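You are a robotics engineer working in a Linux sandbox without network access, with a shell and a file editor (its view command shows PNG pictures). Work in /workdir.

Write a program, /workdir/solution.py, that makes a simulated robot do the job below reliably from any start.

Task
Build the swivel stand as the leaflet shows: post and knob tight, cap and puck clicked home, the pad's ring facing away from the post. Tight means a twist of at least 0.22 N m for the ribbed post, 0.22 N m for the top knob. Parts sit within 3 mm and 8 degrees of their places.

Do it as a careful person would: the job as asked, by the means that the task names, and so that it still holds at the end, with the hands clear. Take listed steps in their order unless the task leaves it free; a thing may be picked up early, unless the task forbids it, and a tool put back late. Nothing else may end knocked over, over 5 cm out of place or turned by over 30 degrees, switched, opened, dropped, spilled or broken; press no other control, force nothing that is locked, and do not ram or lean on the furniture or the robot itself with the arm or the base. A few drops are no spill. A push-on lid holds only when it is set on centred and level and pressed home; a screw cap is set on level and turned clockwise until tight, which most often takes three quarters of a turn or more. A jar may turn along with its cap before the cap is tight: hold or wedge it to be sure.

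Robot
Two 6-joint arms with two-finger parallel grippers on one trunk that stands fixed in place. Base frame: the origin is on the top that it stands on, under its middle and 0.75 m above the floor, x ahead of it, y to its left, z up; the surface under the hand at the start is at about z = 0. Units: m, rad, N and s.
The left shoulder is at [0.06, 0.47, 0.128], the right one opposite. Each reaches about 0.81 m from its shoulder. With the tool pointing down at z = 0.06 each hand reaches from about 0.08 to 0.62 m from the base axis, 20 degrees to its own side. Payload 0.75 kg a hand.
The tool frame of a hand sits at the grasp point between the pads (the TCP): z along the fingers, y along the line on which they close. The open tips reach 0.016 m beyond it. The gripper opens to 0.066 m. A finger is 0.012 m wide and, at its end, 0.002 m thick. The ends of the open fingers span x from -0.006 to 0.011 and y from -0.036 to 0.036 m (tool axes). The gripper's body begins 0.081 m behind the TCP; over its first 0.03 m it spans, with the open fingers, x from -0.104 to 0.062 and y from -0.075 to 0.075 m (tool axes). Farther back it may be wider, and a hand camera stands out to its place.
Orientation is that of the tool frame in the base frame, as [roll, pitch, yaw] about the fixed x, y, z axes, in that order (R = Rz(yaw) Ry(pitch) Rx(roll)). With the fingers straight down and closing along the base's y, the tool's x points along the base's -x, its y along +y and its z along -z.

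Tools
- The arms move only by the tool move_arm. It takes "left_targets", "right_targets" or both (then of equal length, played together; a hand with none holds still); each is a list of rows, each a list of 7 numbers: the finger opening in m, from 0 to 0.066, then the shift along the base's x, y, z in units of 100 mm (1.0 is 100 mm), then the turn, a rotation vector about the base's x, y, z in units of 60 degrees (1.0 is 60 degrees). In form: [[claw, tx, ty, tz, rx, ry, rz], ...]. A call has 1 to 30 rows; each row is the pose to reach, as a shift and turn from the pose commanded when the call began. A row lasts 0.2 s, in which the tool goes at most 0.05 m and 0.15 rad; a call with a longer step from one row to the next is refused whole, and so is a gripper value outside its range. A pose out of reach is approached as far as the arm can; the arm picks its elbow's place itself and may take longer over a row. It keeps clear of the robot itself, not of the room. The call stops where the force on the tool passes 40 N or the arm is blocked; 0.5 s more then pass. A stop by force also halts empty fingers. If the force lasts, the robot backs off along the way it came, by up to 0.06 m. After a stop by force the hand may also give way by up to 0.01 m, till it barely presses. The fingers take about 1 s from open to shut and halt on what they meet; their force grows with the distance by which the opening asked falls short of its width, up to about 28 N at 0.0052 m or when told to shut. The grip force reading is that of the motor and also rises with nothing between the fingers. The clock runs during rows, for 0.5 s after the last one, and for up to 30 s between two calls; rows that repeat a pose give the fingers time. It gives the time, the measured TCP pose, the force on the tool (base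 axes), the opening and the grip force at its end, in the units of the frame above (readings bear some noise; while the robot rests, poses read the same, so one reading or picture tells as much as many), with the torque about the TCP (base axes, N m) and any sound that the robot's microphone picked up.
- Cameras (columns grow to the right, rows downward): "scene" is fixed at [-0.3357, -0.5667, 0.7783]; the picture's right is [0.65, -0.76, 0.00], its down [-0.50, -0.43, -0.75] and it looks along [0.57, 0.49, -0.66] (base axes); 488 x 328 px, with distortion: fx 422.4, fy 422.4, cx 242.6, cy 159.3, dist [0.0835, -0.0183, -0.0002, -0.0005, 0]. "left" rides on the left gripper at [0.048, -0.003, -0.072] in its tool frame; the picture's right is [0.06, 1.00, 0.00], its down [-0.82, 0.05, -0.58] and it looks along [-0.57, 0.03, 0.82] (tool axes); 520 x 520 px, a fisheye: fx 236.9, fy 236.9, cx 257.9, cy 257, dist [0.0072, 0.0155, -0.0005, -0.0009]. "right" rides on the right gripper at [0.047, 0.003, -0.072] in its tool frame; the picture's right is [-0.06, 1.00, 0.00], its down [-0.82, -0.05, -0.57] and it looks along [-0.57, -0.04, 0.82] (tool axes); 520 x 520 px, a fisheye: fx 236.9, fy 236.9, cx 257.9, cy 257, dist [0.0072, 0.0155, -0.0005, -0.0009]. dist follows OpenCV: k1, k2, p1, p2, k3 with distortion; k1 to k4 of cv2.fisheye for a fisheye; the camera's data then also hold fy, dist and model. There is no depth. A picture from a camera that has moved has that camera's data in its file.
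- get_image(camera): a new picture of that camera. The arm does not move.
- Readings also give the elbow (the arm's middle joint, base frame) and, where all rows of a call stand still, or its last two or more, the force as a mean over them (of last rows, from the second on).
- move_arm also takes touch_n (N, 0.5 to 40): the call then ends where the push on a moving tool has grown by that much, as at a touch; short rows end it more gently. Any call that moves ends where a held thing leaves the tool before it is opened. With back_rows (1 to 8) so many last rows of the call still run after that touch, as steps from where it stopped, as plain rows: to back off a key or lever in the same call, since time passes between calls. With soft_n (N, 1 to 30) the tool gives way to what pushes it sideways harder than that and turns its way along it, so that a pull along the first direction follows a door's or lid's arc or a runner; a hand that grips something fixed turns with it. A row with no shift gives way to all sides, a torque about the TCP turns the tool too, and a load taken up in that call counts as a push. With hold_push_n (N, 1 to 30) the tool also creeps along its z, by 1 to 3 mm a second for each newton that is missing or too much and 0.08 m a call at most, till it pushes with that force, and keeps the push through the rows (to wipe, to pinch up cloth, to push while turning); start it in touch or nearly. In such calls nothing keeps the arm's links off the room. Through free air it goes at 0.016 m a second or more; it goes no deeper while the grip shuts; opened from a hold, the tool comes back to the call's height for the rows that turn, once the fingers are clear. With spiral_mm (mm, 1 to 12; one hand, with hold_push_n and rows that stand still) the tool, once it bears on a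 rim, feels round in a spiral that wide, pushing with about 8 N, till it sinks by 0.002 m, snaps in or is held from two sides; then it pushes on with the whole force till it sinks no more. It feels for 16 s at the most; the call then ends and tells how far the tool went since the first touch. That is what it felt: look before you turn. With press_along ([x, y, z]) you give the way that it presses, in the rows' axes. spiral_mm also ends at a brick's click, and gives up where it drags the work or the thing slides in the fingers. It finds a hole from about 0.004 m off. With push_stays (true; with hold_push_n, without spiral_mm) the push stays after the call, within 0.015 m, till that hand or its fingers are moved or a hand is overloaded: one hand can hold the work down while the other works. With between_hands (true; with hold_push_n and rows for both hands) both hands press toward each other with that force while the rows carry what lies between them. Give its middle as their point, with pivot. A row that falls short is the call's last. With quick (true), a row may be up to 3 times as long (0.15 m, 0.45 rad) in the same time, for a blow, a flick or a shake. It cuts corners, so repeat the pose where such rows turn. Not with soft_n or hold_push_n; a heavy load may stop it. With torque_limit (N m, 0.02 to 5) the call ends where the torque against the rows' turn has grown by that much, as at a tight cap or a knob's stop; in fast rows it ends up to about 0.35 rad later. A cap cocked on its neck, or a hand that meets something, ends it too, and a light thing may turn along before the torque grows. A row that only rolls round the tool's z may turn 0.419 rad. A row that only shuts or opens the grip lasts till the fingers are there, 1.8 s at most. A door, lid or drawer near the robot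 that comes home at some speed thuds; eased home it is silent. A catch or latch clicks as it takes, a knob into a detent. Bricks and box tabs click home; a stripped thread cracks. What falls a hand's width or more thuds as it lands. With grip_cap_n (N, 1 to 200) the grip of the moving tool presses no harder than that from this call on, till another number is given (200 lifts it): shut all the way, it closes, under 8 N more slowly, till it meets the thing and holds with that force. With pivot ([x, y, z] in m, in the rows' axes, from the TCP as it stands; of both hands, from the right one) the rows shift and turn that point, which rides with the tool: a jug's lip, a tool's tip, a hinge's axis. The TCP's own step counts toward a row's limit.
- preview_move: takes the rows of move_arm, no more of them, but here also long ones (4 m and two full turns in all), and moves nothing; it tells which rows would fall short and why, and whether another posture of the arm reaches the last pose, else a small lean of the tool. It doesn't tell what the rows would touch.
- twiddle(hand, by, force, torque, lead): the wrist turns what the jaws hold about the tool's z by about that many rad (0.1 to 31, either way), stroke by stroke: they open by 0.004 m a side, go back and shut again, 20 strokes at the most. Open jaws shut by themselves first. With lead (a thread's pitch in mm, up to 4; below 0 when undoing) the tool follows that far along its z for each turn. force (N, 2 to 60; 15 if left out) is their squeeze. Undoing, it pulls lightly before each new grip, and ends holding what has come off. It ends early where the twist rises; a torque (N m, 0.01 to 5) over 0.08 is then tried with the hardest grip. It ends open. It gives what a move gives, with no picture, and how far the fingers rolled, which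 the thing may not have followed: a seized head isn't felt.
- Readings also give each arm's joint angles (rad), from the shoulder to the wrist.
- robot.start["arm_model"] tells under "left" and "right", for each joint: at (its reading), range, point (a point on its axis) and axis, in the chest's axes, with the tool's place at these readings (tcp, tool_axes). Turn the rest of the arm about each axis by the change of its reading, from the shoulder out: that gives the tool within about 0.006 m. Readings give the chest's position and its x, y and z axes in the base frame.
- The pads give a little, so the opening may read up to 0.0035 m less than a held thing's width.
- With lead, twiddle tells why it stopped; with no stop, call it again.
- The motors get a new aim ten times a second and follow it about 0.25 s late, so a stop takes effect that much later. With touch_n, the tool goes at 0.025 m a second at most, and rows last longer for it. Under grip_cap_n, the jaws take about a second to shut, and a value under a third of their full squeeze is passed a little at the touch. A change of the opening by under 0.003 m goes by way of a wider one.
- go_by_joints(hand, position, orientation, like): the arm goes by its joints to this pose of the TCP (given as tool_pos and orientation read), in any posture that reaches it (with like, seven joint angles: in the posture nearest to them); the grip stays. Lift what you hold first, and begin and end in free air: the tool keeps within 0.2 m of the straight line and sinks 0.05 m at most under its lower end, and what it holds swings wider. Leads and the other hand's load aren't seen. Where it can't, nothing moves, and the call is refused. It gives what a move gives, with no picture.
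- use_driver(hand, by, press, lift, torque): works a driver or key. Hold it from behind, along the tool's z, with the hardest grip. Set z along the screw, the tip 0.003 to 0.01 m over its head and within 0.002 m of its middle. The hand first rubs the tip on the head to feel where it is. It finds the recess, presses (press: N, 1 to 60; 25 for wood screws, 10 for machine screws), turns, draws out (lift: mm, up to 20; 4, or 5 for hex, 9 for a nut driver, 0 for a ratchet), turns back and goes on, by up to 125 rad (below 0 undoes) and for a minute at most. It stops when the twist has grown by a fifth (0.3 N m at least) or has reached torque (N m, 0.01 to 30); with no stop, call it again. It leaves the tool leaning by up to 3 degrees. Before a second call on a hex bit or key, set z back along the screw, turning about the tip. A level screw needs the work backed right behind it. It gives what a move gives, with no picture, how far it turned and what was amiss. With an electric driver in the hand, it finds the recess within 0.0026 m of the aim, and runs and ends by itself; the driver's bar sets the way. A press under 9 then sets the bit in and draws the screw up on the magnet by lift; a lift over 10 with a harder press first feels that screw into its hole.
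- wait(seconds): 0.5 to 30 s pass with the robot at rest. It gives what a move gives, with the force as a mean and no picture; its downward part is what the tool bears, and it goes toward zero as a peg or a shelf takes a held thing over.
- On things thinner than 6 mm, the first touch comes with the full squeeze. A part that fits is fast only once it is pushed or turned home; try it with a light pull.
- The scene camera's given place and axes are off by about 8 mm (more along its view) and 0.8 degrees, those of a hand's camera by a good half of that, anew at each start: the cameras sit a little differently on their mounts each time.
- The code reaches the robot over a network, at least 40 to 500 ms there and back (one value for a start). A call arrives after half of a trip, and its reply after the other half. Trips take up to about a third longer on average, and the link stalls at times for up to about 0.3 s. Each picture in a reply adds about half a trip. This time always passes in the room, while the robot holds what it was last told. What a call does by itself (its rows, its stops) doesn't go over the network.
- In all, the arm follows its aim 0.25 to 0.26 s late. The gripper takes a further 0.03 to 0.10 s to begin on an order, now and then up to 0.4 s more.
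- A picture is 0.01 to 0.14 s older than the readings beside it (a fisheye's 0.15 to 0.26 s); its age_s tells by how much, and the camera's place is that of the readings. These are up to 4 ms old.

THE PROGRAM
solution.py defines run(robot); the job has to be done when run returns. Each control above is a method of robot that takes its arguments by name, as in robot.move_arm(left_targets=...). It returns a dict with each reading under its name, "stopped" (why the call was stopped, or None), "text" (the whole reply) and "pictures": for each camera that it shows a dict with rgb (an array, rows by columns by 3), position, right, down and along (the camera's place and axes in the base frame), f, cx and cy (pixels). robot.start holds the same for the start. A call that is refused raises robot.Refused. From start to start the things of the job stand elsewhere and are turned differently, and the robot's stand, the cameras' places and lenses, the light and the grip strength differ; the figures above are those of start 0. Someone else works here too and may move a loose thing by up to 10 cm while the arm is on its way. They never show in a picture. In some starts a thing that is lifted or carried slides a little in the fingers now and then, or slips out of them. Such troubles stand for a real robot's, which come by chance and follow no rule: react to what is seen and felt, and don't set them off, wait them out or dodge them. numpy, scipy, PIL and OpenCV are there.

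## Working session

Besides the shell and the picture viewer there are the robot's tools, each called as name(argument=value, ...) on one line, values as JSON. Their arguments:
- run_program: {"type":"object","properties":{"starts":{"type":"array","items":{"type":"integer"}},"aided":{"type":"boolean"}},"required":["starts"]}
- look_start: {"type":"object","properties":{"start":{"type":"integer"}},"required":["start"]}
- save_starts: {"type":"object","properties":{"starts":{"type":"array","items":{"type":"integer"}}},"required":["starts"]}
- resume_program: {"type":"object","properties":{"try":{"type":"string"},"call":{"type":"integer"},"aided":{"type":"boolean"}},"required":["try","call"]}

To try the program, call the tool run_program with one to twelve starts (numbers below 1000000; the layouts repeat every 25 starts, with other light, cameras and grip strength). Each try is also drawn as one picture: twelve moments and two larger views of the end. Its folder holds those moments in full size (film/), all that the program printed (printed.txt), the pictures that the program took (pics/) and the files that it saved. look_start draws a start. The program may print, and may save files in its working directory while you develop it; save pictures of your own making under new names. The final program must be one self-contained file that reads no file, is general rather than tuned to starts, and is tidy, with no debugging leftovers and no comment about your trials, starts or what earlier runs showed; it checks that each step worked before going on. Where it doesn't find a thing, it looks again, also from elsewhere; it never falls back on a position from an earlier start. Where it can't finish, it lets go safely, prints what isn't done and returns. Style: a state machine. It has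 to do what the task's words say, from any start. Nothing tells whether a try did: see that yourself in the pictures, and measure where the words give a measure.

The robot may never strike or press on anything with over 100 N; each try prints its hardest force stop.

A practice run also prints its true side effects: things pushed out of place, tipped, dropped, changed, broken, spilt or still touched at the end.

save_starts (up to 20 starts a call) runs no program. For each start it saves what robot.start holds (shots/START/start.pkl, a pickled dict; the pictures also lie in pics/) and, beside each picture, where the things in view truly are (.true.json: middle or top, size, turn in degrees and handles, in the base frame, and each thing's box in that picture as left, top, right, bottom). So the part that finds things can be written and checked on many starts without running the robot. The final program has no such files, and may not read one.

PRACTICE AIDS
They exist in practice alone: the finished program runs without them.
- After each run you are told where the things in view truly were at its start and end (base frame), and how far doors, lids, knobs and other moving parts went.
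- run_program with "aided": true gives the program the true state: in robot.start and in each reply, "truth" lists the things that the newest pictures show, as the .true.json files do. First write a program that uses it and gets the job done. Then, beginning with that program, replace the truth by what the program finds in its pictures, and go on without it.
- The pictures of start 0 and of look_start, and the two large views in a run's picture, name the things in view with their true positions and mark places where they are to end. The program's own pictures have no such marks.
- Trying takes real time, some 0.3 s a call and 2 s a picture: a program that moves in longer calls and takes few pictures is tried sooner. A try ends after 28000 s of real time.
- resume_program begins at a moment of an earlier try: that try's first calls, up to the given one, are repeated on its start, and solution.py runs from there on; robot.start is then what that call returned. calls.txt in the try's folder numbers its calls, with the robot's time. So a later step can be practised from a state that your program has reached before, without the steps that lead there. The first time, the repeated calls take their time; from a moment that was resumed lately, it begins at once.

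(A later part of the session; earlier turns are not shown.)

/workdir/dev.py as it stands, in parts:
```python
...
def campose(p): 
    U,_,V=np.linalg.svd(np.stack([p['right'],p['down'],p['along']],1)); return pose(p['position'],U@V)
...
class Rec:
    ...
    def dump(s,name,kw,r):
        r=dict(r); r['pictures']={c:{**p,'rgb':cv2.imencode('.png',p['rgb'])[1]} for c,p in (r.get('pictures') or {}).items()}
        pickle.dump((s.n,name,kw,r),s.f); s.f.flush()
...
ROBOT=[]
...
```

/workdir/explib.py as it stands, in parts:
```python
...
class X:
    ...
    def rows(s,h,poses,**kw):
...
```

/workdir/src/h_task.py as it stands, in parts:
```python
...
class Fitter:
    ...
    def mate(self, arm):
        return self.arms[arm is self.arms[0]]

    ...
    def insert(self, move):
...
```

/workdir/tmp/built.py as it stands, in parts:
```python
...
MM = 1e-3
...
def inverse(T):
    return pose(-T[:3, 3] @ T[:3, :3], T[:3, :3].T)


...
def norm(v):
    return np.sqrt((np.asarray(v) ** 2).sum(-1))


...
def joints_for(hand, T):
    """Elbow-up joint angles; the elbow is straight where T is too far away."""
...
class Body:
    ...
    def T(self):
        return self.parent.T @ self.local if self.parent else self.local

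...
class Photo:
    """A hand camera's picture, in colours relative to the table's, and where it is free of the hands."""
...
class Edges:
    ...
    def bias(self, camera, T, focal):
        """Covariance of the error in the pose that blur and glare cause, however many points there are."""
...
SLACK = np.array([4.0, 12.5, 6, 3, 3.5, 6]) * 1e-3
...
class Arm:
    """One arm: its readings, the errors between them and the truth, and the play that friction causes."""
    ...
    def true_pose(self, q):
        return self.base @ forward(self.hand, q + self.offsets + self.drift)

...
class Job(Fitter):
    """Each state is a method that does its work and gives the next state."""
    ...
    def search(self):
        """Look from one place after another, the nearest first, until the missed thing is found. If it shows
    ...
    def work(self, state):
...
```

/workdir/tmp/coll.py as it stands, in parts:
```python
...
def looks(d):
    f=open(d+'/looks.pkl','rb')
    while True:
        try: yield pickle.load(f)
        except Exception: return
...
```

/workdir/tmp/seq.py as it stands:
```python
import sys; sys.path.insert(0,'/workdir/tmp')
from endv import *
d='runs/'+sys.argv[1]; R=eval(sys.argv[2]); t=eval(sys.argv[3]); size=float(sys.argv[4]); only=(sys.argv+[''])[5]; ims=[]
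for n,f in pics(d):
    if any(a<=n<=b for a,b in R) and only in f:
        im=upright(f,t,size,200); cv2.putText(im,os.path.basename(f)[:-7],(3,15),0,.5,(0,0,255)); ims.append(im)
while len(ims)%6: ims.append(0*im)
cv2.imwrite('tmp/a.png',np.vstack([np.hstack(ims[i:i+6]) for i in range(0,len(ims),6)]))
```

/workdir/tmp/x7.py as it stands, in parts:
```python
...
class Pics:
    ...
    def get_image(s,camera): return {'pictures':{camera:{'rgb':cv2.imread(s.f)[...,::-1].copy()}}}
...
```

View /workdir/tmp/a.png

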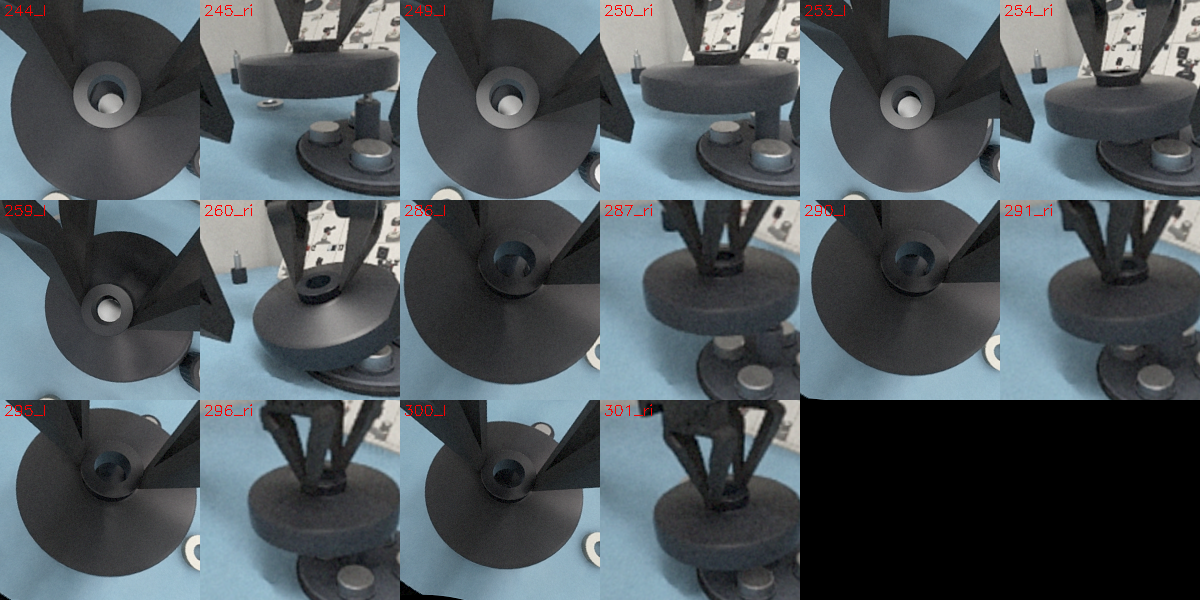

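```bash
cd /workdir && export OPENBLAS_NUM_THREADS=1 && cat src/e_world.py && cat tmp/x7.py && python tmp/seq.py 035_start179 "[(205,246),(262,284)]" "(.248,-.017,.03)" 0.12 right
```

```text
# ---------------------------------------------------------------- what is known of the scene

TABLE_LOW, TABLE_HIGH = np.array([-0.05, -0.60]), np.array([0.71, 0.61])
DRIFT = np.array([1.0, 1.2, 1.2, 2.5, 2.5, 2.5]) * 1e-3
ARM_PRIOR = np.r_[0.012, 0.012, 0.012, 0.045, 0.03, 0.035, DRIFT, [6 * MM] * 3, 0.004, 0.004, 0]
PINCH = np.array([3.0, 0, 11]) * MM
# How a part may have moved in the fingers between two looks, in the tool's axes.
SLIP = np.array([0.6 * MM, 0.15 * MM, 0.6 * MM, 0.3 * DEG, 1.5 * DEG, 0.3 * DEG])
SEEN = 0.4
SCENERY = ("leaflet", "holder")
FIXTURES = ((np.zeros(2), 0.06), (SHOULDER["left"][:2], 0.112), (SHOULDER["right"][:2], 0.112))


def spread(sideways, yaw=0.0, height=0.0, tilt=0.0):
    """Standard deviations of a pose, from mm and degrees."""
    return np.r_[np.array([sideways, sideways, height]) * MM, np.array([tilt, tilt, yaw]) * DEG]


def covariance(node, sigma):
    """Of a node's unknowns. A body's spread is given in its parent's axes, a held one's about the finger tips."""
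    axes = np.eye(len(sigma))
    if isinstance(node, Body):
        axes = adjoint(inverse(node.local) @ pose(PINCH if isinstance(node.parent, Arm) else node.local[:3, 3]))
    return axes @ np.diag(sigma ** 2) @ axes.T


def strayed(body):
    """Poses on its parent to which a body may have moved a short way, and the spread about each."""
    if isinstance(body.parent, Arm):
        slips = [(0, 0, a) for a in (0, 10, -10, 20, -20)] + [(4, 0, 0), (-4, 0, 0), (0, 4, 0), (0, -4, 0)]
        moves = [pose(PINCH + np.array([x, 0, z]) * MM, ry(a * DEG)) @ pose(-PINCH) for x, z, a in slips]
        return [move @ body.local for move in moves], 4 * SLIP
    if not body.parent:
        shifts = itertools.product((-8 * MM, 0, 8 * MM), (-8 * MM, 0, 8 * MM), [0])
        return [shifted(body.local, shift) for shift in shifts], spread(5, 8)
    if body.kind == "collar":
        return [body.local @ pose(R=rz(a * DEG)) for a in range(0, 360, 10)], spread(0.7, 6, 1, 1)
    if body.kind in ("pad", "link"):
        lean = rx if body.kind == "pad" else ry
        return [body.local @ pose(R=lean(a * DEG)) for a in (0, 3, -3, 7, -7)], spread(0.7, 2, 2, 2)
    return [], None


def on_free_table(points):
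    inside = ((points[..., :2] > TABLE_LOW) & (points[..., :2] < TABLE_HIGH)).all(-1)
    return inside & np.all([norm(points[..., :2] - middle) > radius for middle, radius in FIXTURES], axis=0)


def ground(camera, rays, height):
    """Where rays of the camera meet a level plane."""
    rays = rays @ camera[:3, :3].T
    return camera[:3, 3] + rays * ((height - camera[2, 3]) / np.minimum(rays[..., 2:], -0.05))


def small_blobs(photo):
    """Rays to the middles of the small things that stand free on the table, and their likely heights."""
    count, labels, stats, middles = cv2.connectedComponentsWithStats((photo.clutter > 0.5).astype(np.uint8))
    cut = np.bincount(labels[cv2.erode(photo.free, np.ones((5, 5), np.uint8)) == 0], minlength=count) > 0
    camera, rays = photo.camera, photo.lens.rays(middles)
    places = ground(camera, rays, 7 * MM)
    distance = norm(places - camera[:3, 3])
    size = stats[:, 2:4].max(1) * distance / photo.lens.f
    dark = np.bincount(labels.ravel(), photo.colour[..., 0].ravel()) < 0.85 * stats[:, 4]
    good = (~cut & (size > 0.016) & (size < 0.058) & (stats[:, 4] > 0.4 * stats[:, 2] * stats[:, 3])
            & (distance < 1.8 * camera[2, 3]) & on_free_table(places))
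    return rays[good], np.where(dark, 15 * MM, 9 * MM)[good, None]


class World:
    """The bodies, and one Kalman filter over their poses and the arms' errors."""

    def __init__(self, arms):
        self.arms, self.bodies, self.nodes, self.P, self.last_view = arms, [], [], np.zeros((0, 0)), {}
        for arm in arms:
            self.reset(arm, ARM_PRIOR)

    def reset(self, node, sigma):
        if node not in self.nodes:
            node.slot = slice(len(self.P), len(self.P) + len(sigma))
            self.nodes, self.P = self.nodes + [node], np.pad(self.P, (0, len(sigma)))
        self.P[node.slot], self.P[:, node.slot] = 0, 0
        self.loosen(node, sigma)

    def loosen(self, node, sigma):
        self.P[node.slot, node.slot] += covariance(node, sigma)

    def group(self, body):
        return [other for other in self.bodies if other.rests_on(body)]

    def lumped(self, body):
        """The body and what it carries, as one."""
        solids = [solid.moved(inverse(body.T) @ other.T) for other in self.group(body) for solid in other.solids]
        return Body(body.kind, solids, body.T, dropped=body.dropped)

    def without(self, bodies):
        return [other for other in self.bodies if not any(other.rests_on(body) for body in bodies)]

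    def put(self, body, parent, local, sigma):
        body.parent, body.local = parent, local
        body.missed, body.hunch, body.dropped = False, NO_MATCH, body.dropped and not parent
        if body not in self.bodies:
            self.bodies.append(body)
        self.reset(body, sigma)

    def missed(self):
        return [body for body in self.bodies if body.missed]

    def dropped(self):
        return [body for body in self.bodies if body.dropped]

    def lose(self, body):
        """The body is to be sought on the table; till it is found, the hands keep clear of where it was."""
        fall = body.T[2, 3] if isinstance(body.parent, Arm) else 0
        if body.kind in TOPPLED and (body.parent or is_tilted(body.T)):
            body.dropped = True
        self.put(body, None, shifted(body.T, -fall * UP), spread(4, 4))
        body.missed = True

    def effect(self, node, *posture):
        """The twist of a node, about the base's origin, for each of the filter's unknowns."""
        J = self.effect(node.parent) if node.parent else np.zeros((6, len(self.P)))
        J[:, node.slot] = node.effect(*posture)
        return J

    def correct(self, step):
        for node in self.nodes:
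            node.correct(step[node.slot])

    def step(self, H, g, gone):
        """One Gauss-Newton step of an update that has already gone some way from the prior."""
        step = -np.linalg.solve(np.eye(len(g)) + self.P @ H, self.P @ g + gone)
        self.correct(step)
        return gone + step

    def calibrate(self, photos):
        """Find the arms' errors roughly, so that blobs seen in several photos fall on the same spots."""
        blobs = [small_blobs(photo) for photo in photos]
        source = np.repeat(np.arange(len(photos)), [len(rays) for rays, _ in blobs])
        gone = np.zeros(len(self.P))
        for scale in np.geomspace(30 * MM, 5 * MM, 24):
            places, J = [], []
            for photo, (rays, heights) in zip(photos, blobs):
                camera, effect = photo.camera, self.effect(photo.arm, photo.q)
                for place in ground(camera, rays, heights):
                    sight = place - camera[:3, 3]
                    places.append(place[:2])
                    J.append(np.c_[np.eye(2), -sight[:2] / sight[2]] @ np.c_[np.eye(3), -skew(place)] @ effect)
            places, J = np.array(places), np.array(J)
            pairs = (source[:, None] != source) / (1 + (norm(places[:, None] - places) / scale) ** 2) ** 3
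            pairs /= np.sqrt(np.outer(1 + pairs.sum(1), 1 + pairs.sum(1))) * (scale / 7) ** 2
            coupling = np.diag(pairs.sum(1)) - pairs
            H = sum(J[:, k].T @ coupling @ J[:, k] for k in (0, 1))
            gone = self.step(H, sum(J[:, k].T @ coupling @ places[:, k] for k in (0, 1)), gone)
        self.P = np.linalg.solve(np.eye(len(H)) + self.P @ H / 16, self.P)

    def forget(self, slot, kept, C):
        """Keep only a share of what is known of some unknowns, whose covariance is C when nothing is."""
        self.P[slot] *= kept
        self.P[:, slot] *= kept
        self.P[slot, slot] += C * (1 - kept ** 2)

    def wander(self, photo):
        """The part of an arm's error that hangs on its posture is forgotten as the arm moves on."""
        arm = photo.arm
        kept = 0.97 * np.exp(-norm(photo.q - self.last_view.get(arm, np.inf)) / 0.4)
        self.forget(slice(arm.slot.start + 6, arm.slot.start + 12), kept, np.diag(DRIFT ** 2))
        arm.correct(np.r_[np.zeros(6), (kept - 1) * arm.drift, np.zeros(6)])
        self.last_view[arm] = photo.q

    def rattle(self, body, seat, play, kept=0.8):
        """The body may have moved within its play about its seat."""
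        self.forget(body.slot, kept, covariance(body, play))
        body.local = nudged(seat, kept * twist_between(seat, body.local))

    def align(self, photos, doubtful):
        """Move everything onto the edges of the bodies not in doubt; gives the way gone, its weight and the views."""
        gone, present = np.zeros(len(self.P)), self.without(self.missed())
        for reach in (8, 4, 2):
            views = {photo: find_edges(photo, present, present, reach) for photo in photos}
            for _ in range(3):
                H, g = self.evidence(views, self.without(doubtful + self.missed()), reach / 2)
                gone = self.step(H, g, gone)
        return gone, H, views

    def absorb(self, photos, guesses=None, doubted=None):
        """Update everything from photos of one moment; gives the agreement of each body together with what it
        carries. Guesses are further poses to try for bodies that are doubted or don't look as expected."""
        for photo in photos:
            self.wander(photo)
        gone, H, views = self.align(photos, [])
        present = [body for body in self.without(self.missed()) if body.kind not in SCENERY]
        plain = [body for body in present if isinstance(body.parent, Arm)
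                 or any(photo.shows_plainly(self.group(body)) for photo in photos)]
        guesses = {body: strayed(body) for body in plain} | (guesses or {})
        suspects = [body for body in present if body in guesses and guesses[body][0]
                    and (body is doubted or agreement(views, self.group(body)) < 0.58)]
        if suspects:
            self.correct(-gone)
            gone = self.align(photos, suspects)[0]
            absent = [body for body in suspects if self.refit(photos, body, *guesses[body]) < 0.3]
            self.correct(-gone)
            gone, H, views = self.align(photos, absent)
        self.P = np.linalg.solve(np.eye(len(H)) + self.P @ H, self.P)
        self.P = (self.P + self.P.T) / 2
        seen = {body: agreement(views, self.group(body)) for body in present}
        for body in plain:
            body.missed = not body.parent and agreement(views, self.group(body), least=20) < 0.25
        trace_photo(views, seen)  # DEV
        return {body: seen.get(body, 0.0) for body in self.bodies}

    def refit(self, photos, body, starts, sigma):
        """Fit a body and what it carries to the photos from each start, and move it if one of them does clearly
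        better than its present pose. Gives the best agreement."""
        group, present, fits = self.group(body), body.local, []
        near = [other for other in self.without(self.missed()) if norm(other.T[:2, 3] - body.T[:2, 3]) < 0.15]
        for start in [present] + starts:
            body.local = start
            prior = self.P[body.slot, body.slot] if start is present else covariance(body, sigma)
            gone = np.zeros(6)
            for reach in (10, 5, 2):
                views = {photo: find_edges(photo, group, near, reach) for photo in photos}
                for _ in range(2):
                    H, g = self.evidence(views, group, reach / 2)
                    step = -np.linalg.solve(np.eye(6) + prior @ H[body.slot, body.slot], prior @ g[body.slot] + gone)
                    body.correct(step)
                    gone += step
            tipped = norm(twist_between(present, body.local)[3:]) * isinstance(body.parent, Arm)
            fits.append((agreement(views, group, least=0) - 0.4 * tipped, body.local))
        score, best = max(fits, key=lambda fit: fit[0])
        body.local = present
        if 1 - score > 0.8 * (1 - max(SEEN, fits[0][0])):
            return fits[0][0]
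        note("      refit", body.kind, fits[0][0], score, twist_between(present, best) * 1e3)  # DEV
        self.put(body, body.parent, best, sigma / 2)
        return score

    def evidence(self, views, bodies, scale):
        H, g = np.zeros_like(self.P), np.zeros(len(self.P))
        for photo, edges in views.items():
            camera, camera_effect = photo.camera, self.effect(photo.arm, photo.q)
            for body in bodies:
                outline, T = edges[body], body.T
                if len(outline.points) > 5:
                    A = adjoint(pose(-T[:3, 3])) @ (self.effect(body) - camera_effect)
                    own_H, own_g = outline.normal_equations(camera, T, scale)
                    soften = np.linalg.inv(np.eye(6) + own_H @ outline.bias(camera, T, photo.lens.f))
                    H, g = H + A.T @ soften @ own_H @ A, g + A.T @ soften @ own_g
        return H, g
import sys; sys.path.insert(0,'/workdir')
from dev import *
import dev,json
dev.checkpoint=lambda *a: None
class Pics:
    Refused=KeyError
    def __init__(s,d):
        s.start=pickle.load(open(f'shots/{d.split("start")[1]}/start.pkl','rb')); s.n=0; s.truth=None
        s.F=sorted((int(os.path.basename(f).split('_')[0]),f) for f in glob.glob(f'runs/{d}/pics/*.png'))[3:]
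        s.given={h:inverse(readpose(s.start,h))@campose(s.start['pictures'][h]) for h in HANDS}
    def go(s,J,n=None):
        s.n,s.f=next(x for x in s.F if x[0]>(s.n if n is None else n-1)); a=J.arms['right' in s.f]
        a.q=joints_for(a.hand,campose(json.load(open(s.f[:-3]+'json')))@inverse(s.given[a.hand])); a.T=a.true_pose(a.q); return a
    def get_image(s,camera): return {'pictures':{camera:{'rgb':cv2.imread(s.f)[...,::-1].copy()}}}
def survey(d):
    R=Pics(d); J=Job(R); J.travel=lambda *a: R.go(J); J.park=lambda a: setattr(a,'T',hand_pose(a.hand,*PARK)); J.survey(); del J.travel,J.park
    return J,R
if __name__=='__main__':
    J,R=survey(sys.argv[1])
    for b in J.world.bodies: print(b.kind,b.missed,(b.T[:2,3]*1e3).round(),round(yaw_of(b.T)/DEG),end='; ')
    b=J.part('link'); print(bool(J.plan_move(b,[b.T])))
```

View /workdir/tmp/a.png

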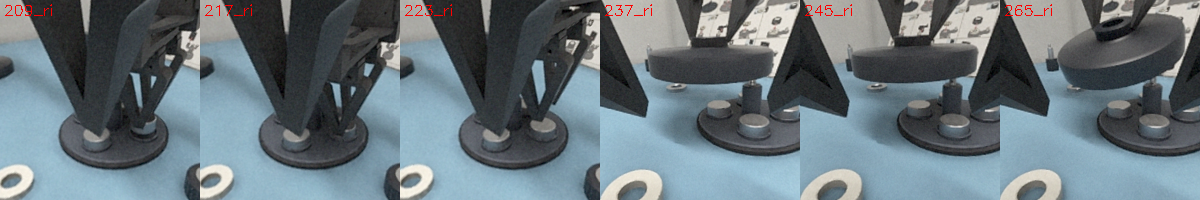

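save_starts(starts=[179,178,166])

```text
shots/179: start.pkl, pics/000_scene.true.json, pics/000_right.true.json, pics/000_left.true.json
shots/178: start.pkl, pics/000_scene.true.json, pics/000_right.true.json, pics/000_left.true.json
shots/166: start.pkl, pics/000_scene.true.json, pics/000_right.true.json, pics/000_left.true.json
```

```bash
cd /workdir && export OPENBLAS_NUM_THREADS=1 && sed -n '/^class Photo/,/^def cast\|^@dataclass/p' src/c_vision.py | head -60; sed -n '/^class Edges/,/^def find_edges/p' src/c_vision.py; ls runs/035_start179/pics/*.png | sed 's/.*\///; s/.png//; s/eft//; s/ight//' | sort -n | awk -F_ '$1>35 && $1<520' | tr '\n' ' '
```

```text
class Photo:
    """A hand camera's picture, in colours relative to the table's, and where it is free of the hands."""

    def __init__(self, rgb, arm):
        self.arm, self.q, self.lens = arm, arm.q, arm.lens
        self.rgb = rgb  # DEV
        self.free = free_view(arm.lens, arm.mount, arm.width, rgb.shape[:2])
        self.colour = cv2.GaussianBlur(against_table(rgb.astype(np.float32), self.free), (0, 0), 0.6)

    @property
    def camera(self):
        return self.arm.true_pose(self.q) @ self.arm.mount

    @cached_property
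    def clutter(self):
        """How surely (0 to 1) each pixel shows something other than the bare table."""
        red, _, blue = cv2.split(self.colour)
        bare = ((red < 1.2 * blue) & (red > 0.7 * blue) & (blue > 0.6) & (self.free > 0)).astype(np.float32)
        weight = cv2.blur(bare, (61, 61))
        red, blue = (c * (weight + 0.02) / (cv2.blur(c * bare, (61, 61)) + 0.02) for c in (red, blue))
        return np.clip(np.maximum((red / (blue + 0.01) - 1.1) / 0.13, (0.56 - blue) / 0.14), 0, 1)

    def blank_out(self, points):
        """Leave out what a convex thing with these points covers."""
        sights = unit(apply(inverse(self.camera), points))
        pixels = self.lens.project(sights[sights[:, 2] > 0.1]).round().astype(np.int32)
        if len(pixels) > 2:
            outline = [cv2.convexHull(pixels)]
            cv2.polylines(cv2.fillPoly(self.free, outline, 0), outline, True, 0, 3)

    def shows(self, pixels):
        return sample(self.free, pixels, cv2.INTER_NEAREST) > 0

    def shows_plainly(self, bodies):
        points = np.vstack([apply(inverse(self.camera) @ body.T, body.corners) for body in bodies])
        return (self.shows(self.lens.project(points)) & (norm(points) < 0.45)).mean() > 0.6


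def cast(bodies, origin, rays):
class Edges:
    """Points of a body's outline, each with the plane through the camera in which it was seen."""
    points: np.ndarray
    planes: np.ndarray
    weights: np.ndarray
    expected: float
    codes: np.ndarray = None  # DEV

    def errors(self, camera, T):
        """In pixels."""
        return (unit(apply(inverse(camera) @ T, self.points)) * self.planes).sum(1)

    def matched(self, camera, T, within):
        """The weight of the points within so many pixels; close up, where bevels show, more is allowed."""
        nearness = np.maximum(1, 0.15 / norm(apply(inverse(camera) @ T, self.points)))
        return self.weights @ (abs(self.errors(camera, T)) < within * nearness)

    def normal_equations(self, camera, T, scale):
        """Robust least squares for a twist of the body; scale is the error (pixels) still trusted."""
        levers = self.points @ T[:3, :3].T
        sights = levers + T[:3, 3] - camera[:3, 3]
        pull = self.planes @ camera[:3, :3].T / norm(sights)[:, None]
        errors = (sights * pull).sum(1)
        J = np.hstack([pull, cross(levers, pull)])
        weighted = J.T * (self.weights / (1 + (errors / scale) ** 2) ** 2 / max(scale, 0.8) ** 2)
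        return weighted @ J, weighted @ errors

    def bias(self, camera, T, focal):
        """Covariance of the error in the pose that blur and glare cause, however many points there are."""
        points = apply(T, self.points)
        sight, radius = points.mean(0) - camera[:3, 3], norm(points - points.mean(0)).mean() + MM
        pixel = norm(sight) / focal
        C = np.diag(np.repeat([0.2 * pixel, 0.3 * pixel / radius], 3) ** 2)
        C[:3, :3] += np.outer(sight, sight) * (0.4 * pixel / radius) ** 2
        return C


def agreement(views, bodies, within=1.0, least=10.0):
    """The share of the bodies' outline that was seen where it is expected; nan if too little is in view.
    Views are the edges found in each of some photos."""
    matched = [sum(edges[body].matched(photo.camera, body.T, within) for body in bodies)
               for photo, edges in views.items()]
    expected = np.array([sum(edges[body].expected for body in bodies) for edges in views.values()])
    if expected.sum() < least:
        return np.nan
    return np.sqrt(expected) @ (matched / np.maximum(expected, 6.0)) / (np.sqrt(expected).sum() + 1e-9)


def find_edges(photo, wanted, bodies, reach):
038_r 040_r 043_r 045_r 050_l 057_l 060_l 066_l 068_l 078_l 080_l 086_l 089_l 095_l 099_l 100_r 103_l 104_r 112_l 113_r 118_l 119_r 122_l 128_l 132_l 133_r 135_l 136_r 140_l 141_r 146_l 147_r 150_l 156_l 160_l 161_r 166_l 167_r 184_l 185_r 189_l 190_r 194_l 199_l 203_l 204_r 208_l 209_r 216_l 217_r 222_l 223_r 226_l 233_l 236_l 237_r 244_l 245_r 249_l 250_r 253_l 254_r 259_l 260_r 264_l 265_r 269_l 274_l 276_l 282_l 286_l 287_r 290_l 291_r 295_l 296_r 300_l 301_r 308_l 309_r 313_l 314_r 317_l 323_l 325_l 330_l 333_l 334_r 338_l 339_r 342_l 343_r 345_l 346_r 357_l 358_r 363_l 364_r 367_l 372_l 374_l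 381_l 384_l 385_r 388_l 389_r 393_l 394_r 399_l 400_r 404_l 405_r 409_l 410_r 413_l 418_l 421_l 427_l 430_l 431_r 434_l 435_r 438_l 439_r 443_l 444_r 450_l 451_r 455_l 456_r 459_l 464_l 467_l 473_l 477_l 478_r 482_l 483_r 486_l 487_r 490_l 491_r 495_l 496_r 501_l 502_r 506_r 513_r 515_r 
```

```bash
cd /workdir && cat tmp/mock.py
```

```text
import sys; sys.path.insert(0,'/workdir')
import dev, json, collections
from dev import *
REF=pickle.load(open('/workdir/runs/014_start5/ck_37.pkl','rb'))
def layout(s):
    T=[]; src=[json.load(open(f))['things'] for f in glob.glob(f'/workdir/shots/{s}/pics/*.true.json')]
    if os.path.exists(f'/workdir/shots/{s}/full.json'): src=[json.load(open(f'/workdir/shots/{s}/full.json'))]
    for things in src:
        for t in things:
            if not any(u['name']==t['name'] and norm(np.array(u['centre'])-t['centre'])<.01 for u in T): T.append(t)
    return T
class Mock:
    class Refused(Exception): pass
    def __init__(s,st,chaos):
        s.r0=pickle.load(open(f'/workdir/shots/{st}/start.pkl','rb')); s.T={h:readpose(s.r0,h) for h in HANDS}; s.w={h:OPEN for h in HANDS}; s.n=0; s.clock=0; s.truth=None; s.turned=collections.Counter(); s.job=None; s.q={}; s.tq=0.1
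        s.start=s.reply(); s.start['pictures']=s.r0['pictures']; s.rng=np.random.default_rng(st+100*chaos); s.chaos=chaos; s.photos=0
    def reply(s,stopped=None):
        r=dict(stopped=stopped,text='a click',clock=s.clock,heard='')
        for h in HANDS:
            a=joints_for(h,s.T[h]); s.q[h]=np.clip(s.q.get(h,a),a-SLACK,a+SLACK); T=forward(h,s.q[h])
            r.update({h+'_tool_pos':T[:3,3],h+'_orientation':Rotation.from_matrix(T[:3,:3]).as_euler('xyz'),h+'_grip_width':s.w[h],h+'_force':[0,0,0],h+'_torque':[0,0,s.tq]})
        return r
    def go_by_joints(s,hand,position,orientation,like):
        s.n+=1; s.T[hand]=pose(position,Rotation.from_euler('xyz',orientation).as_matrix()); return s.reply()
    def move_arm(s,**kw):
        s.n+=1; (k,rows),=[x for x in kw.items() if 'targets' in x[0]]; h=k[:-8]; T0=s.T[h]; assert 0<len(rows)<=30; stop=None
        for i,w in enumerate(np.array(rows)):
            T=nudged(T0,np.r_[w[1:4]/10,w[4:]*60*DEG]); d=twist_between(s.T[h],T); roll=d[3:]@T[:3,2]
            assert norm(d[:3])<=.05 and (norm(d[3:])<=.15 or norm(d[3:])<min(.419,abs(roll)+.002)),d
            assert joint_margin(h,T)>-0.12,(h,joints_for(h,T))
            s.T[h]=T; m=s.job.move; a=joints_for(h,T); s.q[h]=np.clip(s.q[h],a-SLACK,a+SLACK)
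            s.w[h]=w[0] if w[0] or not m else m.grip.width*MM
            if not w[0] and m and m.step and m.step.fixing=='screws' and norm(d[:3])<1e-4: s.turned[m.body.kind]+=roll; s.tq=.1 if s.turned[m.body.kind]<20 else .6
            if s.chaos and s.rng.uniform()<0.002: stop='stopped by chaos'; break
        s.clock+=.2*len(rows)+.8
        return s.reply(stop)
dev.find_mount=lambda p,given,o: given
Arm.press=lambda s,f: s.play(s.timed([np.r_[(s.q+s.bias)[:5],s.aim[5]]],.3))
dev.checkpoint=lambda *a: None
class MJ(Job):
    def look(s,*arms,**k):
        arm=arms[0]; R=arm.robot; R.photos+=len(arms); R.n+=len(arms)
        for b in s.world.missed():
            if R.rng.uniform()<.5: b.missed=False
        if R.chaos and R.rng.uniform()<0.03 and not s.part("plate").parent:
            roots=[b for b in s.world.bodies if not b.parent and b.kind in GRIPS]; b=s.part('plate') if R.rng.uniform()<.5 and not s.part('plate').parent else roots[R.rng.integers(len(roots))]; old=b.local
            for _ in range(20):
                b.local=shifted(old,rz(R.rng.uniform(0,7))[:,0]*R.rng.uniform(.03,.1))
                if clearance(apply(b.T,surface_points(b.solids)),s.others(b))>.01 and clearance(apply(arm.T,hand_points(arm.width)),s.world.group(b))>.005: s.log.append(f'<{b.kind} moved>'); break
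                b.local=old
        return {b:0.8 for b in s.world.bodies}
    def inspect(s):
        b=s.world.dropped()[0]; t=tilt_of(b.T); b.local=tipped(b.solids,b.T,t-np.pi/2) if t>1.7 else b.T if t>1 else standing(b.T); b.dropped=False; s.photograph=lambda a: None
        for a in s.arms: s.park(s.mate(a)); s.side_photos(a,b,3*cross(b.T[:3,2],UP))
        return s.plan
    def locate_old(s,bodies,*a):
        bodies[0].missed=False; return True
    def click(s):
        s.sounds.append('snap'); return super().click()
    def check(s):
        if s.move.step.frail: s.sounds.append('pop')
        return super().check()
    def watch(s,a,place,*r):
        ok=super().watch(a,place,*r); v=apply(a.T,a.mount[:3,3])-place
        if not ok: s.log.append('(blind)')
        elif os.environ.get('V'): s.log.append(f'({norm(v)*100:.0f},{np.arctan2(v[1],v[0])/DEG:.0f},{np.arcsin(unit(v)[2])/DEG:.0f},o{np.arccos(-unit(v)@(a.T@a.mount)[:3,2])/DEG:.0f})')
        return ok
    def old_bring(s,m):
        super().bring(m); a=m.eyes[-1]; v=apply(a.T,a.mount[:3,3])-(s.part(m.step.carrier).T@m.seat)[:3,3]-m.step.entries[-1]*MM*UP
        if len(m.eyes)<2: s.log.append('(blind)')
        elif os.environ.get('V'): s.log.append(f'({norm(v)*100:.0f},{np.arctan2(v[1],v[0])/DEG:.0f},{np.arcsin(unit(v)[2])/DEG:.0f},r{a.q[5]:.1f})')
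    def take(s):
        m=s.move; s.log.append(f"{m.body.kind}{'' if m.step else '>'}:{m.arm.hand[0]}{round(180-tilt_of(m.origin@m.tool)/DEG) or ''}"); return super().take()
def trial(st,chaos=0):
    R=Mock(st,chaos); ROBOT[:]=[R]; J=R.job=MJ(R); J.log=[]; W=J.world; T=layout(st)
    dev.note=lambda *a: J.log.append('!'+str(a[1])[:45]) if a[0]=='SETBACK' else None
    dev.print=lambda *a: J.log.append(' '.join(map(str,a)))
    for b in truth_bodies(T):
        if b.kind=='pad': h=Body('holder',SHAPES['holder'],None); W.put(h,None,standing(b.T),spread(1)); W.put(b,h,pose(7*MM*UP),spread(1))
        else: W.put(b,None,b.T,spread(1))
    lf=[t for t in T if 'leaflet' in t['name']]; L=REF.part('leaflet').T
    if lf: L=pose(np.r_[lf[0]['centre'][:2],0],rz((lf[0]['yaw']+96)*DEG))@pose((-.601,.001,0))@L
    W.put(Body('leaflet',SHAPES['leaflet'],None),None,L,spread(1))
    for k in (collections.Counter(sum(KIT,()))-collections.Counter(b.kind for b in W.bodies)).elements():
        J.log.append('?'+k); b=Body(k,SHAPES[k],None)
        if k=='holder': W.put(b,None,REF.part('holder').T,spread(1)); W.put(Body('pad',SHAPES['pad'],None),b,pose(7*MM*UP),spread(1)); continue
        while True:
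            b.local=shifted(REF.part(k).T,np.r_[R.rng.normal(0,.05,2),0])
            if clearance(apply(b.T,surface_points(b.solids)),W.bodies)>.03: break
        W.put(b,None,b.local,spread(1))
    t=time.time(); J.work(J.plan)
    print(st,f'cpu {time.time()-t:.0f} sim {R.clock:.0f} calls {R.n} ph {R.photos}',J.site[:2],' '.join(J.log),flush=True)
if __name__=='__main__':
    for st in eval(sys.argv[1]): trial(st,int((sys.argv+[0])[2]))
```

```bash
cd /workdir && export OPENBLAS_NUM_THREADS=1 && cat > tmp/semi.py <<'EOF'
"replay a clean run from its pictures: semi.py 035_start179 last [first_to_print]"
import sys; sys.path.insert(0,'/workdir/tmp')
from x7 import *
class End(Exception): pass
def play(a,rows):
    for aim in rows: a.q=np.clip(a.q,aim-SLACK,aim+SLACK)
    a.aim=np.array(rows[-1]); a.T=a.true_pose(a.q); m=JOB[0].move; a.width=a.opening or m.grip.width*MM-0.4*MM
    a.reply={a.hand+'_force':[0,0,0],a.hand+'_torque':[0,0,0.1]}; a.bias[:]=0; a.slack=SLACK.copy()
def pose_at(R,a,f): return joints_for(a.hand,campose(json.load(open(f[:-3]+'json')))@inverse(R.given[a.hand]))
def set_q(a,q): a.aim=a.aim+q-a.q; a.q=q; a.T=a.true_pose(q)
def photograph(a):
    R=a.robot; rest=[x for x in R.F if x[0]>R.n]; k=next(i for i,x in enumerate(rest) if a.hand in x[1])
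    if k: print('DESYNC skipped',[x[0] for x in rest[:k]])
    R.n,R.f=rest[k]; set_q(a,pose_at(R,a,R.f))
    if R.n>LAST[0]: raise End
    b=JOB[0].mate(a)
    if rest[k+1][0]==R.n+1 and b.hand in rest[k+1][1]: set_q(b,pose_at(R,b,rest[k+1][1]))
    return Photo(R.get_image(a.hand)['pictures'][a.hand]['rgb'],a)
Arm.play=play; Arm.photograph=photograph; Arm.anchor=lambda a: None; JOB=[None]; LAST=[1e9]; FIRST=[0]
plain=dev.note; dev.note=lambda *a: plain(*a) if ROBOT[0].n>=FIRST[0] or a[0] in('pick','SETBACK') else None
def ck(J,tag):
    if not J.overview: pickle.dump(J,open(f'/workdir/tmp/semi/{NAME[0]}_{ROBOT[0].n}_{tag}.pkl','wb'))
NAME=['']; os.makedirs('/workdir/tmp/semi',exist_ok=True)
def load(name):
    J=JOB[0]=pickle.load(open(f'/workdir/tmp/semi/{name}.pkl','rb')); ROBOT[:]=[J.arms[0].robot]; return J
if __name__=='__main__':
    LAST[0]=int(sys.argv[2]); FIRST[0]=int((sys.argv+[0])[3])
    if 'start' in sys.argv[1]: R=Pics(sys.argv[1]); ROBOT[:]=[R]; J=JOB[0]=Job(R); state=J.survey; NAME[0]=sys.argv[1][-3:]; dev.checkpoint=ck
    else: J=load(sys.argv[1]); state=getattr(J,sys.argv[1].split('_')[-1])
    try: J.work(state)
    except End: pass
EOF
timeout 570 python tmp/semi.py 035_start179 310 215 2>&1 | sed 's/  */ /g; s/err \[nan nan nan\]//' | cut -c1-150
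```

```text
[50] pick slug left lean 0.0 width 0.027 off [ 0. 0. 0. -0. 0. 0.]
[68] pick plate left lean 0.0 width 0.021 off [ 0. 0. 0. -0. 0. 0.]
[89] pick slug left lean 0.0 width 0.027 off [ 0. 0. 0. -0. 0. 0.]
[122] pick slug left lean 0.0 width 0.027 off [ 0. 0. 0. -0. 0. 0.]
[150] pick slug left lean 0.0 width 0.027 off [ 0. -0. 0. 0. 0. 0.]
[194] pick slug left lean 0.0 width 0.027 off [ 0. -0. 0. -0. 0. 0.]
[217] look 0.848 0.853 [-0.33 0.18 0.66]  tilt 0.9/None
[217] down [-0.33 0.18 0.66] F [0, 0, 0]
[223] seen 0.919 [ -0.09 -0.12 -0.1 -8.37 -15.56 -0.02] (None, None, None, None)
[226] pick cover left lean 20.0 width 0.04 off [ 0. 0. 0. -0. 0. -0.]
[233] in hand 0.918 [0.4 0.06 0.56 1.29 4.29 0.84]
[233] watch [-157.72 -118.6 71.82] [ 1.58 0.04 2.23 -0.98 0.71 1.65]
[237] look 0.76 0.331 [-1.98 4.13 60.45]  tilt 1.4/None
[245] look 0.769 0.325 [-0.37 0.85 61.15]  tilt 0.3/None
[245] peck [ 0.13 -0.16 56.5 ] [-0.25 0.48 51. ] entry 55.0 F [0, 0, 0]
[250] look 0.752 0.314 [ 0.19 0.67 51.52]  tilt 0.9/None
[254] look 0.802 0.336 [ 0.24 -0.93 34.08]  tilt 1.0/None
[254] peck [ 0.13 -0.25 25.5 ] [-0.42 0.67 20. ] entry 24.0 F [0, 0, 0]
[260] refit cover 0.332 0.71 [ -9.13 -2.32 -7.91 60.94 -362. 34.2 ]
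[260] look 0.862 0.473 [ 6.41 -3.37 28.61]  tilt 20.9/None
[260] SETBACK the cover has shifted in the fingers
[274] refit cover 0.242 0.562 [-0.73 -3.52 0. 0. 0. 82.88]
[274] set down  tilt 0.0/None
[276] pick cover left lean 0.0 width 0.04 off [ 0. -0. 0. 0. 0. 0.]
[282] in hand 0.986 [ 0.92 0.23 -0.27 -2.08 6.56 0.02]
[282] watch [-166.97 -212.59 189.28] [ 1.58 -0.5 2.31 -0.57 0.89 0.94]
[287] look 0.938 0.276 [-0.68 1.58 65.27]  tilt 0.8/None
[291] look 0.93 0.319 [ 0.04 -1.7 58.07]  tilt 0.7/None
[291] peck [ 0.06 -0.18 56.5 ] [-0.23 0.5 51. ] entry 55.0 F [0, 0, 0]
[296] look 0.9 0.283 [-0.68 0.57 48.15]  tilt 0.5/None
[301] look 0.866 0.367 [ 1.36 -1.45 33.96]  tilt 2.0/None
[301] peck [ 0.11 -0.31 25.5 ] [-0.29 0.67 20. ] entry 24.0 F [0, 0, 0]
[309] refit cover 0.302 0.763 [ -8.65 2.01 -1.48 -63.79 -289.17 -11.47]
[309] look 0.874 0.36 [ 4.01 -7.43 24.28]  tilt 17.8/None
[309] SETBACK the cover has shifted in the fingers
```

```bash
cd /workdir && export OPENBLAS_NUM_THREADS=1 && cat > tmp/ag.py <<'EOF'
import sys,re,glob,pickle,collections,numpy as np
np.set_printoptions(precision=2,suppress=True,linewidth=200)
C=collections.defaultdict(list); G=collections.defaultdict(list)
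for d in sorted(glob.glob('runs/030_*')):
    L={}; f=open(d+'/looks.pkl','rb')
    while True:
        try: x=pickle.load(f); L[x[0]]=x
        except Exception: break
    for l in open(d+'/notes.txt',errors='ignore'):
        n=int(l[1:l.index(']')]) if l[0]=='[' and l[1].isdigit() else None
        m=re.search(r'pick (\w+)',l)
        if m:
            cur=m[1]; first=True; k=max(j for j in L if j<n); cam=L[k][1]
            G[cur].append(min((np.linalg.norm(T[:3,3]-cam[:3,3]-.1*cam[:3,2]),a) for kind,T,h,p,e,a in L[k][2] if kind==cur)[1])
        m=re.search(r' look (\S+) (\S+)',l)
        if m: C[cur].append((float(m[2]),next(a for kind,T,h,p,e,a in L[n][2] if kind=='plate'),first)); first=False
for k,v in C.items():
    v=np.array(v,float); print(f'{k:7}',len(v),'carrier',np.nanpercentile(v[:,0],[0,5,50]),'nan',np.isnan(v[:,0]).sum(),'plate',np.nanpercentile(v[:,1],[0,5,50]),'first',np.nanmin(v[v[:,2]>0,1]).round(2),'grasp',np.sort(G[k])[:3])
print('plate grasp',np.sort(G['plate'])[:3])
EOF
python tmp/ag.py; sed -n '/^class Search/,$p' src/f_find.py | grep -v "# DEV" | sed -n '/def candidates\|def peaks\|def places/,$p' | head -0; sed -n '/^class Search/,$p' src/f_find.py | grep -v "# DEV"
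```

```text
slug    151 carrier [0.78 0.81 0.85] nan 0 plate [0.78 0.81 0.85] first 0.78 grasp [0.85 0.87 0.87]
cover   64 carrier [0.69 0.72 0.8 ] nan 0 plate [0.69 0.72 0.8 ] first 0.76 grasp [0.84 0.85 0.85]
trim    63 carrier [0.8  0.83 0.89] nan 0 plate [0.8  0.83 0.89] first 0.87 grasp [0.62 0.73 0.77]
post    38 carrier [0.8  0.83 0.86] nan 0 plate [0.8  0.83 0.86] first 0.83 grasp [0.72 0.75 0.79]
glide   127 carrier [0.69 0.75 0.81] nan 0 plate [0.81 0.82 0.86] first 0.82 grasp [0.94 0.95 0.96]
collar  64 carrier [0.65 0.71 0.78] nan 0 plate [0.79 0.81 0.85] first 0.84 grasp [0.76 0.79 0.79]
knob    39 carrier [0.74 0.75 0.79] nan 0 plate [0.8  0.8  0.83] first 0.8 grasp [0.87 0.87 0.89]
cradle  43 carrier [0.72 0.73 0.83] nan 0 plate [0.79 0.82 0.87] first 0.81 grasp [0.86 0.87 0.88]
link    64 carrier [0.79 0.8  0.86] nan 0 plate [0.81 0.82 0.84] first 0.81 grasp [0.75 0.79 0.82]
puck    37 carrier [0.78 0.79 0.89] nan 0 plate [0.79 0.81 0.84] first 0.79 grasp [0.93 0.95 0.95]
cap     56 carrier [0.79 0.79 0.85] nan 0 plate [0.81 0.82 0.86] first 0.81 grasp [0.87 0.9  0.94]
socket  62 carrier [0.76 0.78 0.88] nan 0 plate [0.82 0.83 0.86] first 0.82 grasp [0.93 0.94 0.94]
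pad     97 carrier [0.5  0.68 0.82] nan 0 plate [0.8  0.82 0.86] first 0.8 grasp [0.78 0.85 0.89]
plate grasp [0.82 0.83 0.84]
class Search:
    """Looks for parts in what some photos show besides the bodies already known."""

    def __init__(self, known, photos):
        self.known, self.photos = known, photos
        self.cameras = {photo: photo.camera for photo in photos}
        self.open = {photo: photo.free & ~hidden_by(known, photo) for photo in photos}
        self.low, self.high = self.occupancy(5 * MM), self.occupancy(18 * MM)

    def occupancy(self, height):
        """A plan of the table at that height: 1 for clutter, -1 for none and 0 where no photo tells."""
        xs, ys = map(np.arange, TABLE_LOW, TABLE_HIGH, (CELL, CELL))
        grid = np.stack(np.meshgrid(xs, ys, [height], indexing="ij"), -1)[:, :, 0]
        total = weights = 0
        for photo, camera in self.cameras.items():
            points = apply(inverse(camera), grid)
            pixels = photo.lens.project(points)
            steepness = np.minimum(camera[2, 3] / norm(points), 0.85)
            weight = sample(self.open[photo], pixels, cv2.INTER_NEAREST) * steepness ** 4
            total, weights = total + weight * sample(photo.clutter, pixels), weights + weight
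        sure = np.clip((total / (weights + 1e-9) - 0.55) / 0.25, -1, 1)
        return (sure * np.minimum(1, weights / 0.08) * on_free_table(grid)).astype(np.float32)

    def guesses(self, body, count):
        """The places and turns at which the clutter looks most like the body's footprint."""
        kind, solids = body.kind, body.solids
        plan, yaws = self.high if kind in TALL else self.low, np.array(FOOTPRINT_TURNS.get(kind, (0,))) * DEG
        matches = np.array([cv2.filter2D(plan, -1, footprint(solids, on_table(solids, rz(yaw))),
                                         borderType=cv2.BORDER_CONSTANT) for yaw in yaws])
        best = matches.max(0)
        for _ in range(count):
            row, column = np.unravel_index(best.argmax(), best.shape)
            if best[row, column] < 0.35:
                return
            yield np.r_[TABLE_LOW + CELL * np.array([row, column]), 0], yaws[matches[:, row, column].argmax()]
            cv2.circle(best, (int(column), int(row)), 10, 0, -1)

    def best_photos(self, body, count=4):
        spots = body.T[:3, 3] + [[0, 0, 0.01], [0.012, 0, 0], [-0.006, 0.01, 0], [-0.006, -0.01, 0]]

        def merit(photo):
            sight = apply(inverse(self.cameras[photo]), spots)
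            return sample(self.open[photo], photo.lens.project(sight), cv2.INTER_NEAREST).mean() ** 2 / norm(sight[0])
        return [photo for photo in sorted(self.photos, key=merit, reverse=True)[:count] if merit(photo) > 0]

    def fit(self, body):
        """Slide and turn the body onto the edges near it; gives how well it then explains the photos."""
        photos, prior = self.best_photos(body), np.diag(spread(6, 15) ** 2)
        bodies = [body] + [other for other in self.known if norm(other.T[:2, 3] - body.T[:2, 3]) < 0.25]
        for reach in (12, 6, 3, 2) if body.dropped else (6, 3, 2):
            views = {photo: find_edges(photo, [body], bodies, reach) for photo in photos}
            for _ in range(3):
                terms = [edges[body].normal_equations(self.cameras[photo], body.T, reach / 2)
                         for photo, edges in views.items()]
                H, g = sum((t[0] for t in terms), np.zeros((6, 6))), sum((t[1] for t in terms), np.zeros(6))
                body.local = nudged(body.local, -np.linalg.solve(np.eye(6) + prior @ H, prior @ g))
        outline = np.mean([agreement({photo: views[photo]}, [body], 1.5, 0) for photo in photos] or 0)
        paint = np.mean([self.likeness(body, photo) for photo in photos] or 0)
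        return (outline + paint) / 2

    def likeness(self, body, photo):
        """How well (0 to 1) the colours on and round the body suit its paints."""
        camera = self.cameras[photo]
        outline = photo.lens.project(apply(inverse(camera) @ body.T, body.corners))
        low, high = (np.clip(a, 0, len(photo.free) - 1).astype(int) for a in (outline.min(0) - 7, outline.max(0) + 7))
        window = np.s_[low[1]:high[1] + 1, low[0]:high[0] + 1]
        pixels = np.mgrid[window][::-1].transpose(1, 2, 0)
        rays = photo.lens.rays(pixels.reshape(-1, 2)) @ camera[:3, :3].T
        paint = cast([body], camera[:3, 3], rays)[1].reshape(pixels.shape[:2])
        red, green, blue = cv2.split(photo.colour[window])
        clutter, usable = photo.clutter[window], self.open[photo][window] > 0
        near, far = (cv2.dilate((paint > 0).astype(np.uint8), np.ones((n, n), np.uint8)) > 0 for n in (3, 11))
        dark, reddish = np.clip((0.95 - red) / 0.2, 0, 1), np.clip(red / (green + 0.01) - 1.8, 0, 1)
        bright = np.clip((red - 0.6) / 0.3, 0, 1) * clutter * (1 - reddish)
        white = np.exp(-0.5 * ((blue - 1.13) / 0.14) ** 2)
        looks = {DARK: dark, DARK_SIDE: dark, WHITE: bright * (0.4 + 0.6 * white), STEEL: bright * (1 - 0.3 * white),
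                 RED: reddish, CREAM: bright, CREAM_SIDE: bright}
        suits = np.select([paint == kind for kind in looks], list(looks.values()), -1)
        on, beside = usable & (suits >= 0), usable & far & ~near
        return suits[on].sum() / (on.sum() + 1) * (1 - clutter[beside].sum() / (beside.sum() + 1))

    def best_fit(self, body, place, yaw):
        """The score and pose of the body's best attitude about a place. Between attitudes that look alike, the
        way up that it last had decides. A dropped body is tried again where the best one has got to."""
        fits = []
        for _ in range(1 + body.dropped):
            for R in attitudes(body):
                trial = replace(body, local=shifted(on_table(body.solids, rz(yaw) @ R), place))
                fits.append((self.fit(trial) + 0.005 * trial.T[:3, 2] @ body.T[:3, 2], trial.T))
            score, T = max(fits, key=lambda fit: fit[0])
            place = place_of(body.solids, T)
        return score, T

    def find(self, wanted):
        """A match for as many of the wanted bodies as can be made out."""
        spots, fits = [], {}
        for kind, sought in {body.kind: body for body in wanted}.items():
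            for place, yaw in self.guesses(sought, len(wanted) + 3):
                score, T = self.best_fit(sought, place, yaw)
                spot = next((k for k, p in enumerate(spots) if norm(p - T[:2, 3]) < 0.02), len(spots))
                spots[spot:spot + 1] = spots[spot:spot + 1] or [T[:2, 3]]
                if score > fits.get((kind, spot), NO_MATCH)[0]:
                    fits[kind, spot] = score, T
        scores = np.array([[fits.get((body.kind, k), (0,))[0] for k in range(len(spots))] for body in wanted])
        return {i: fits[wanted[i].kind, k] for i, k in zip(*linear_sum_assignment(-scores)) if scores[i, k] > 0}
```

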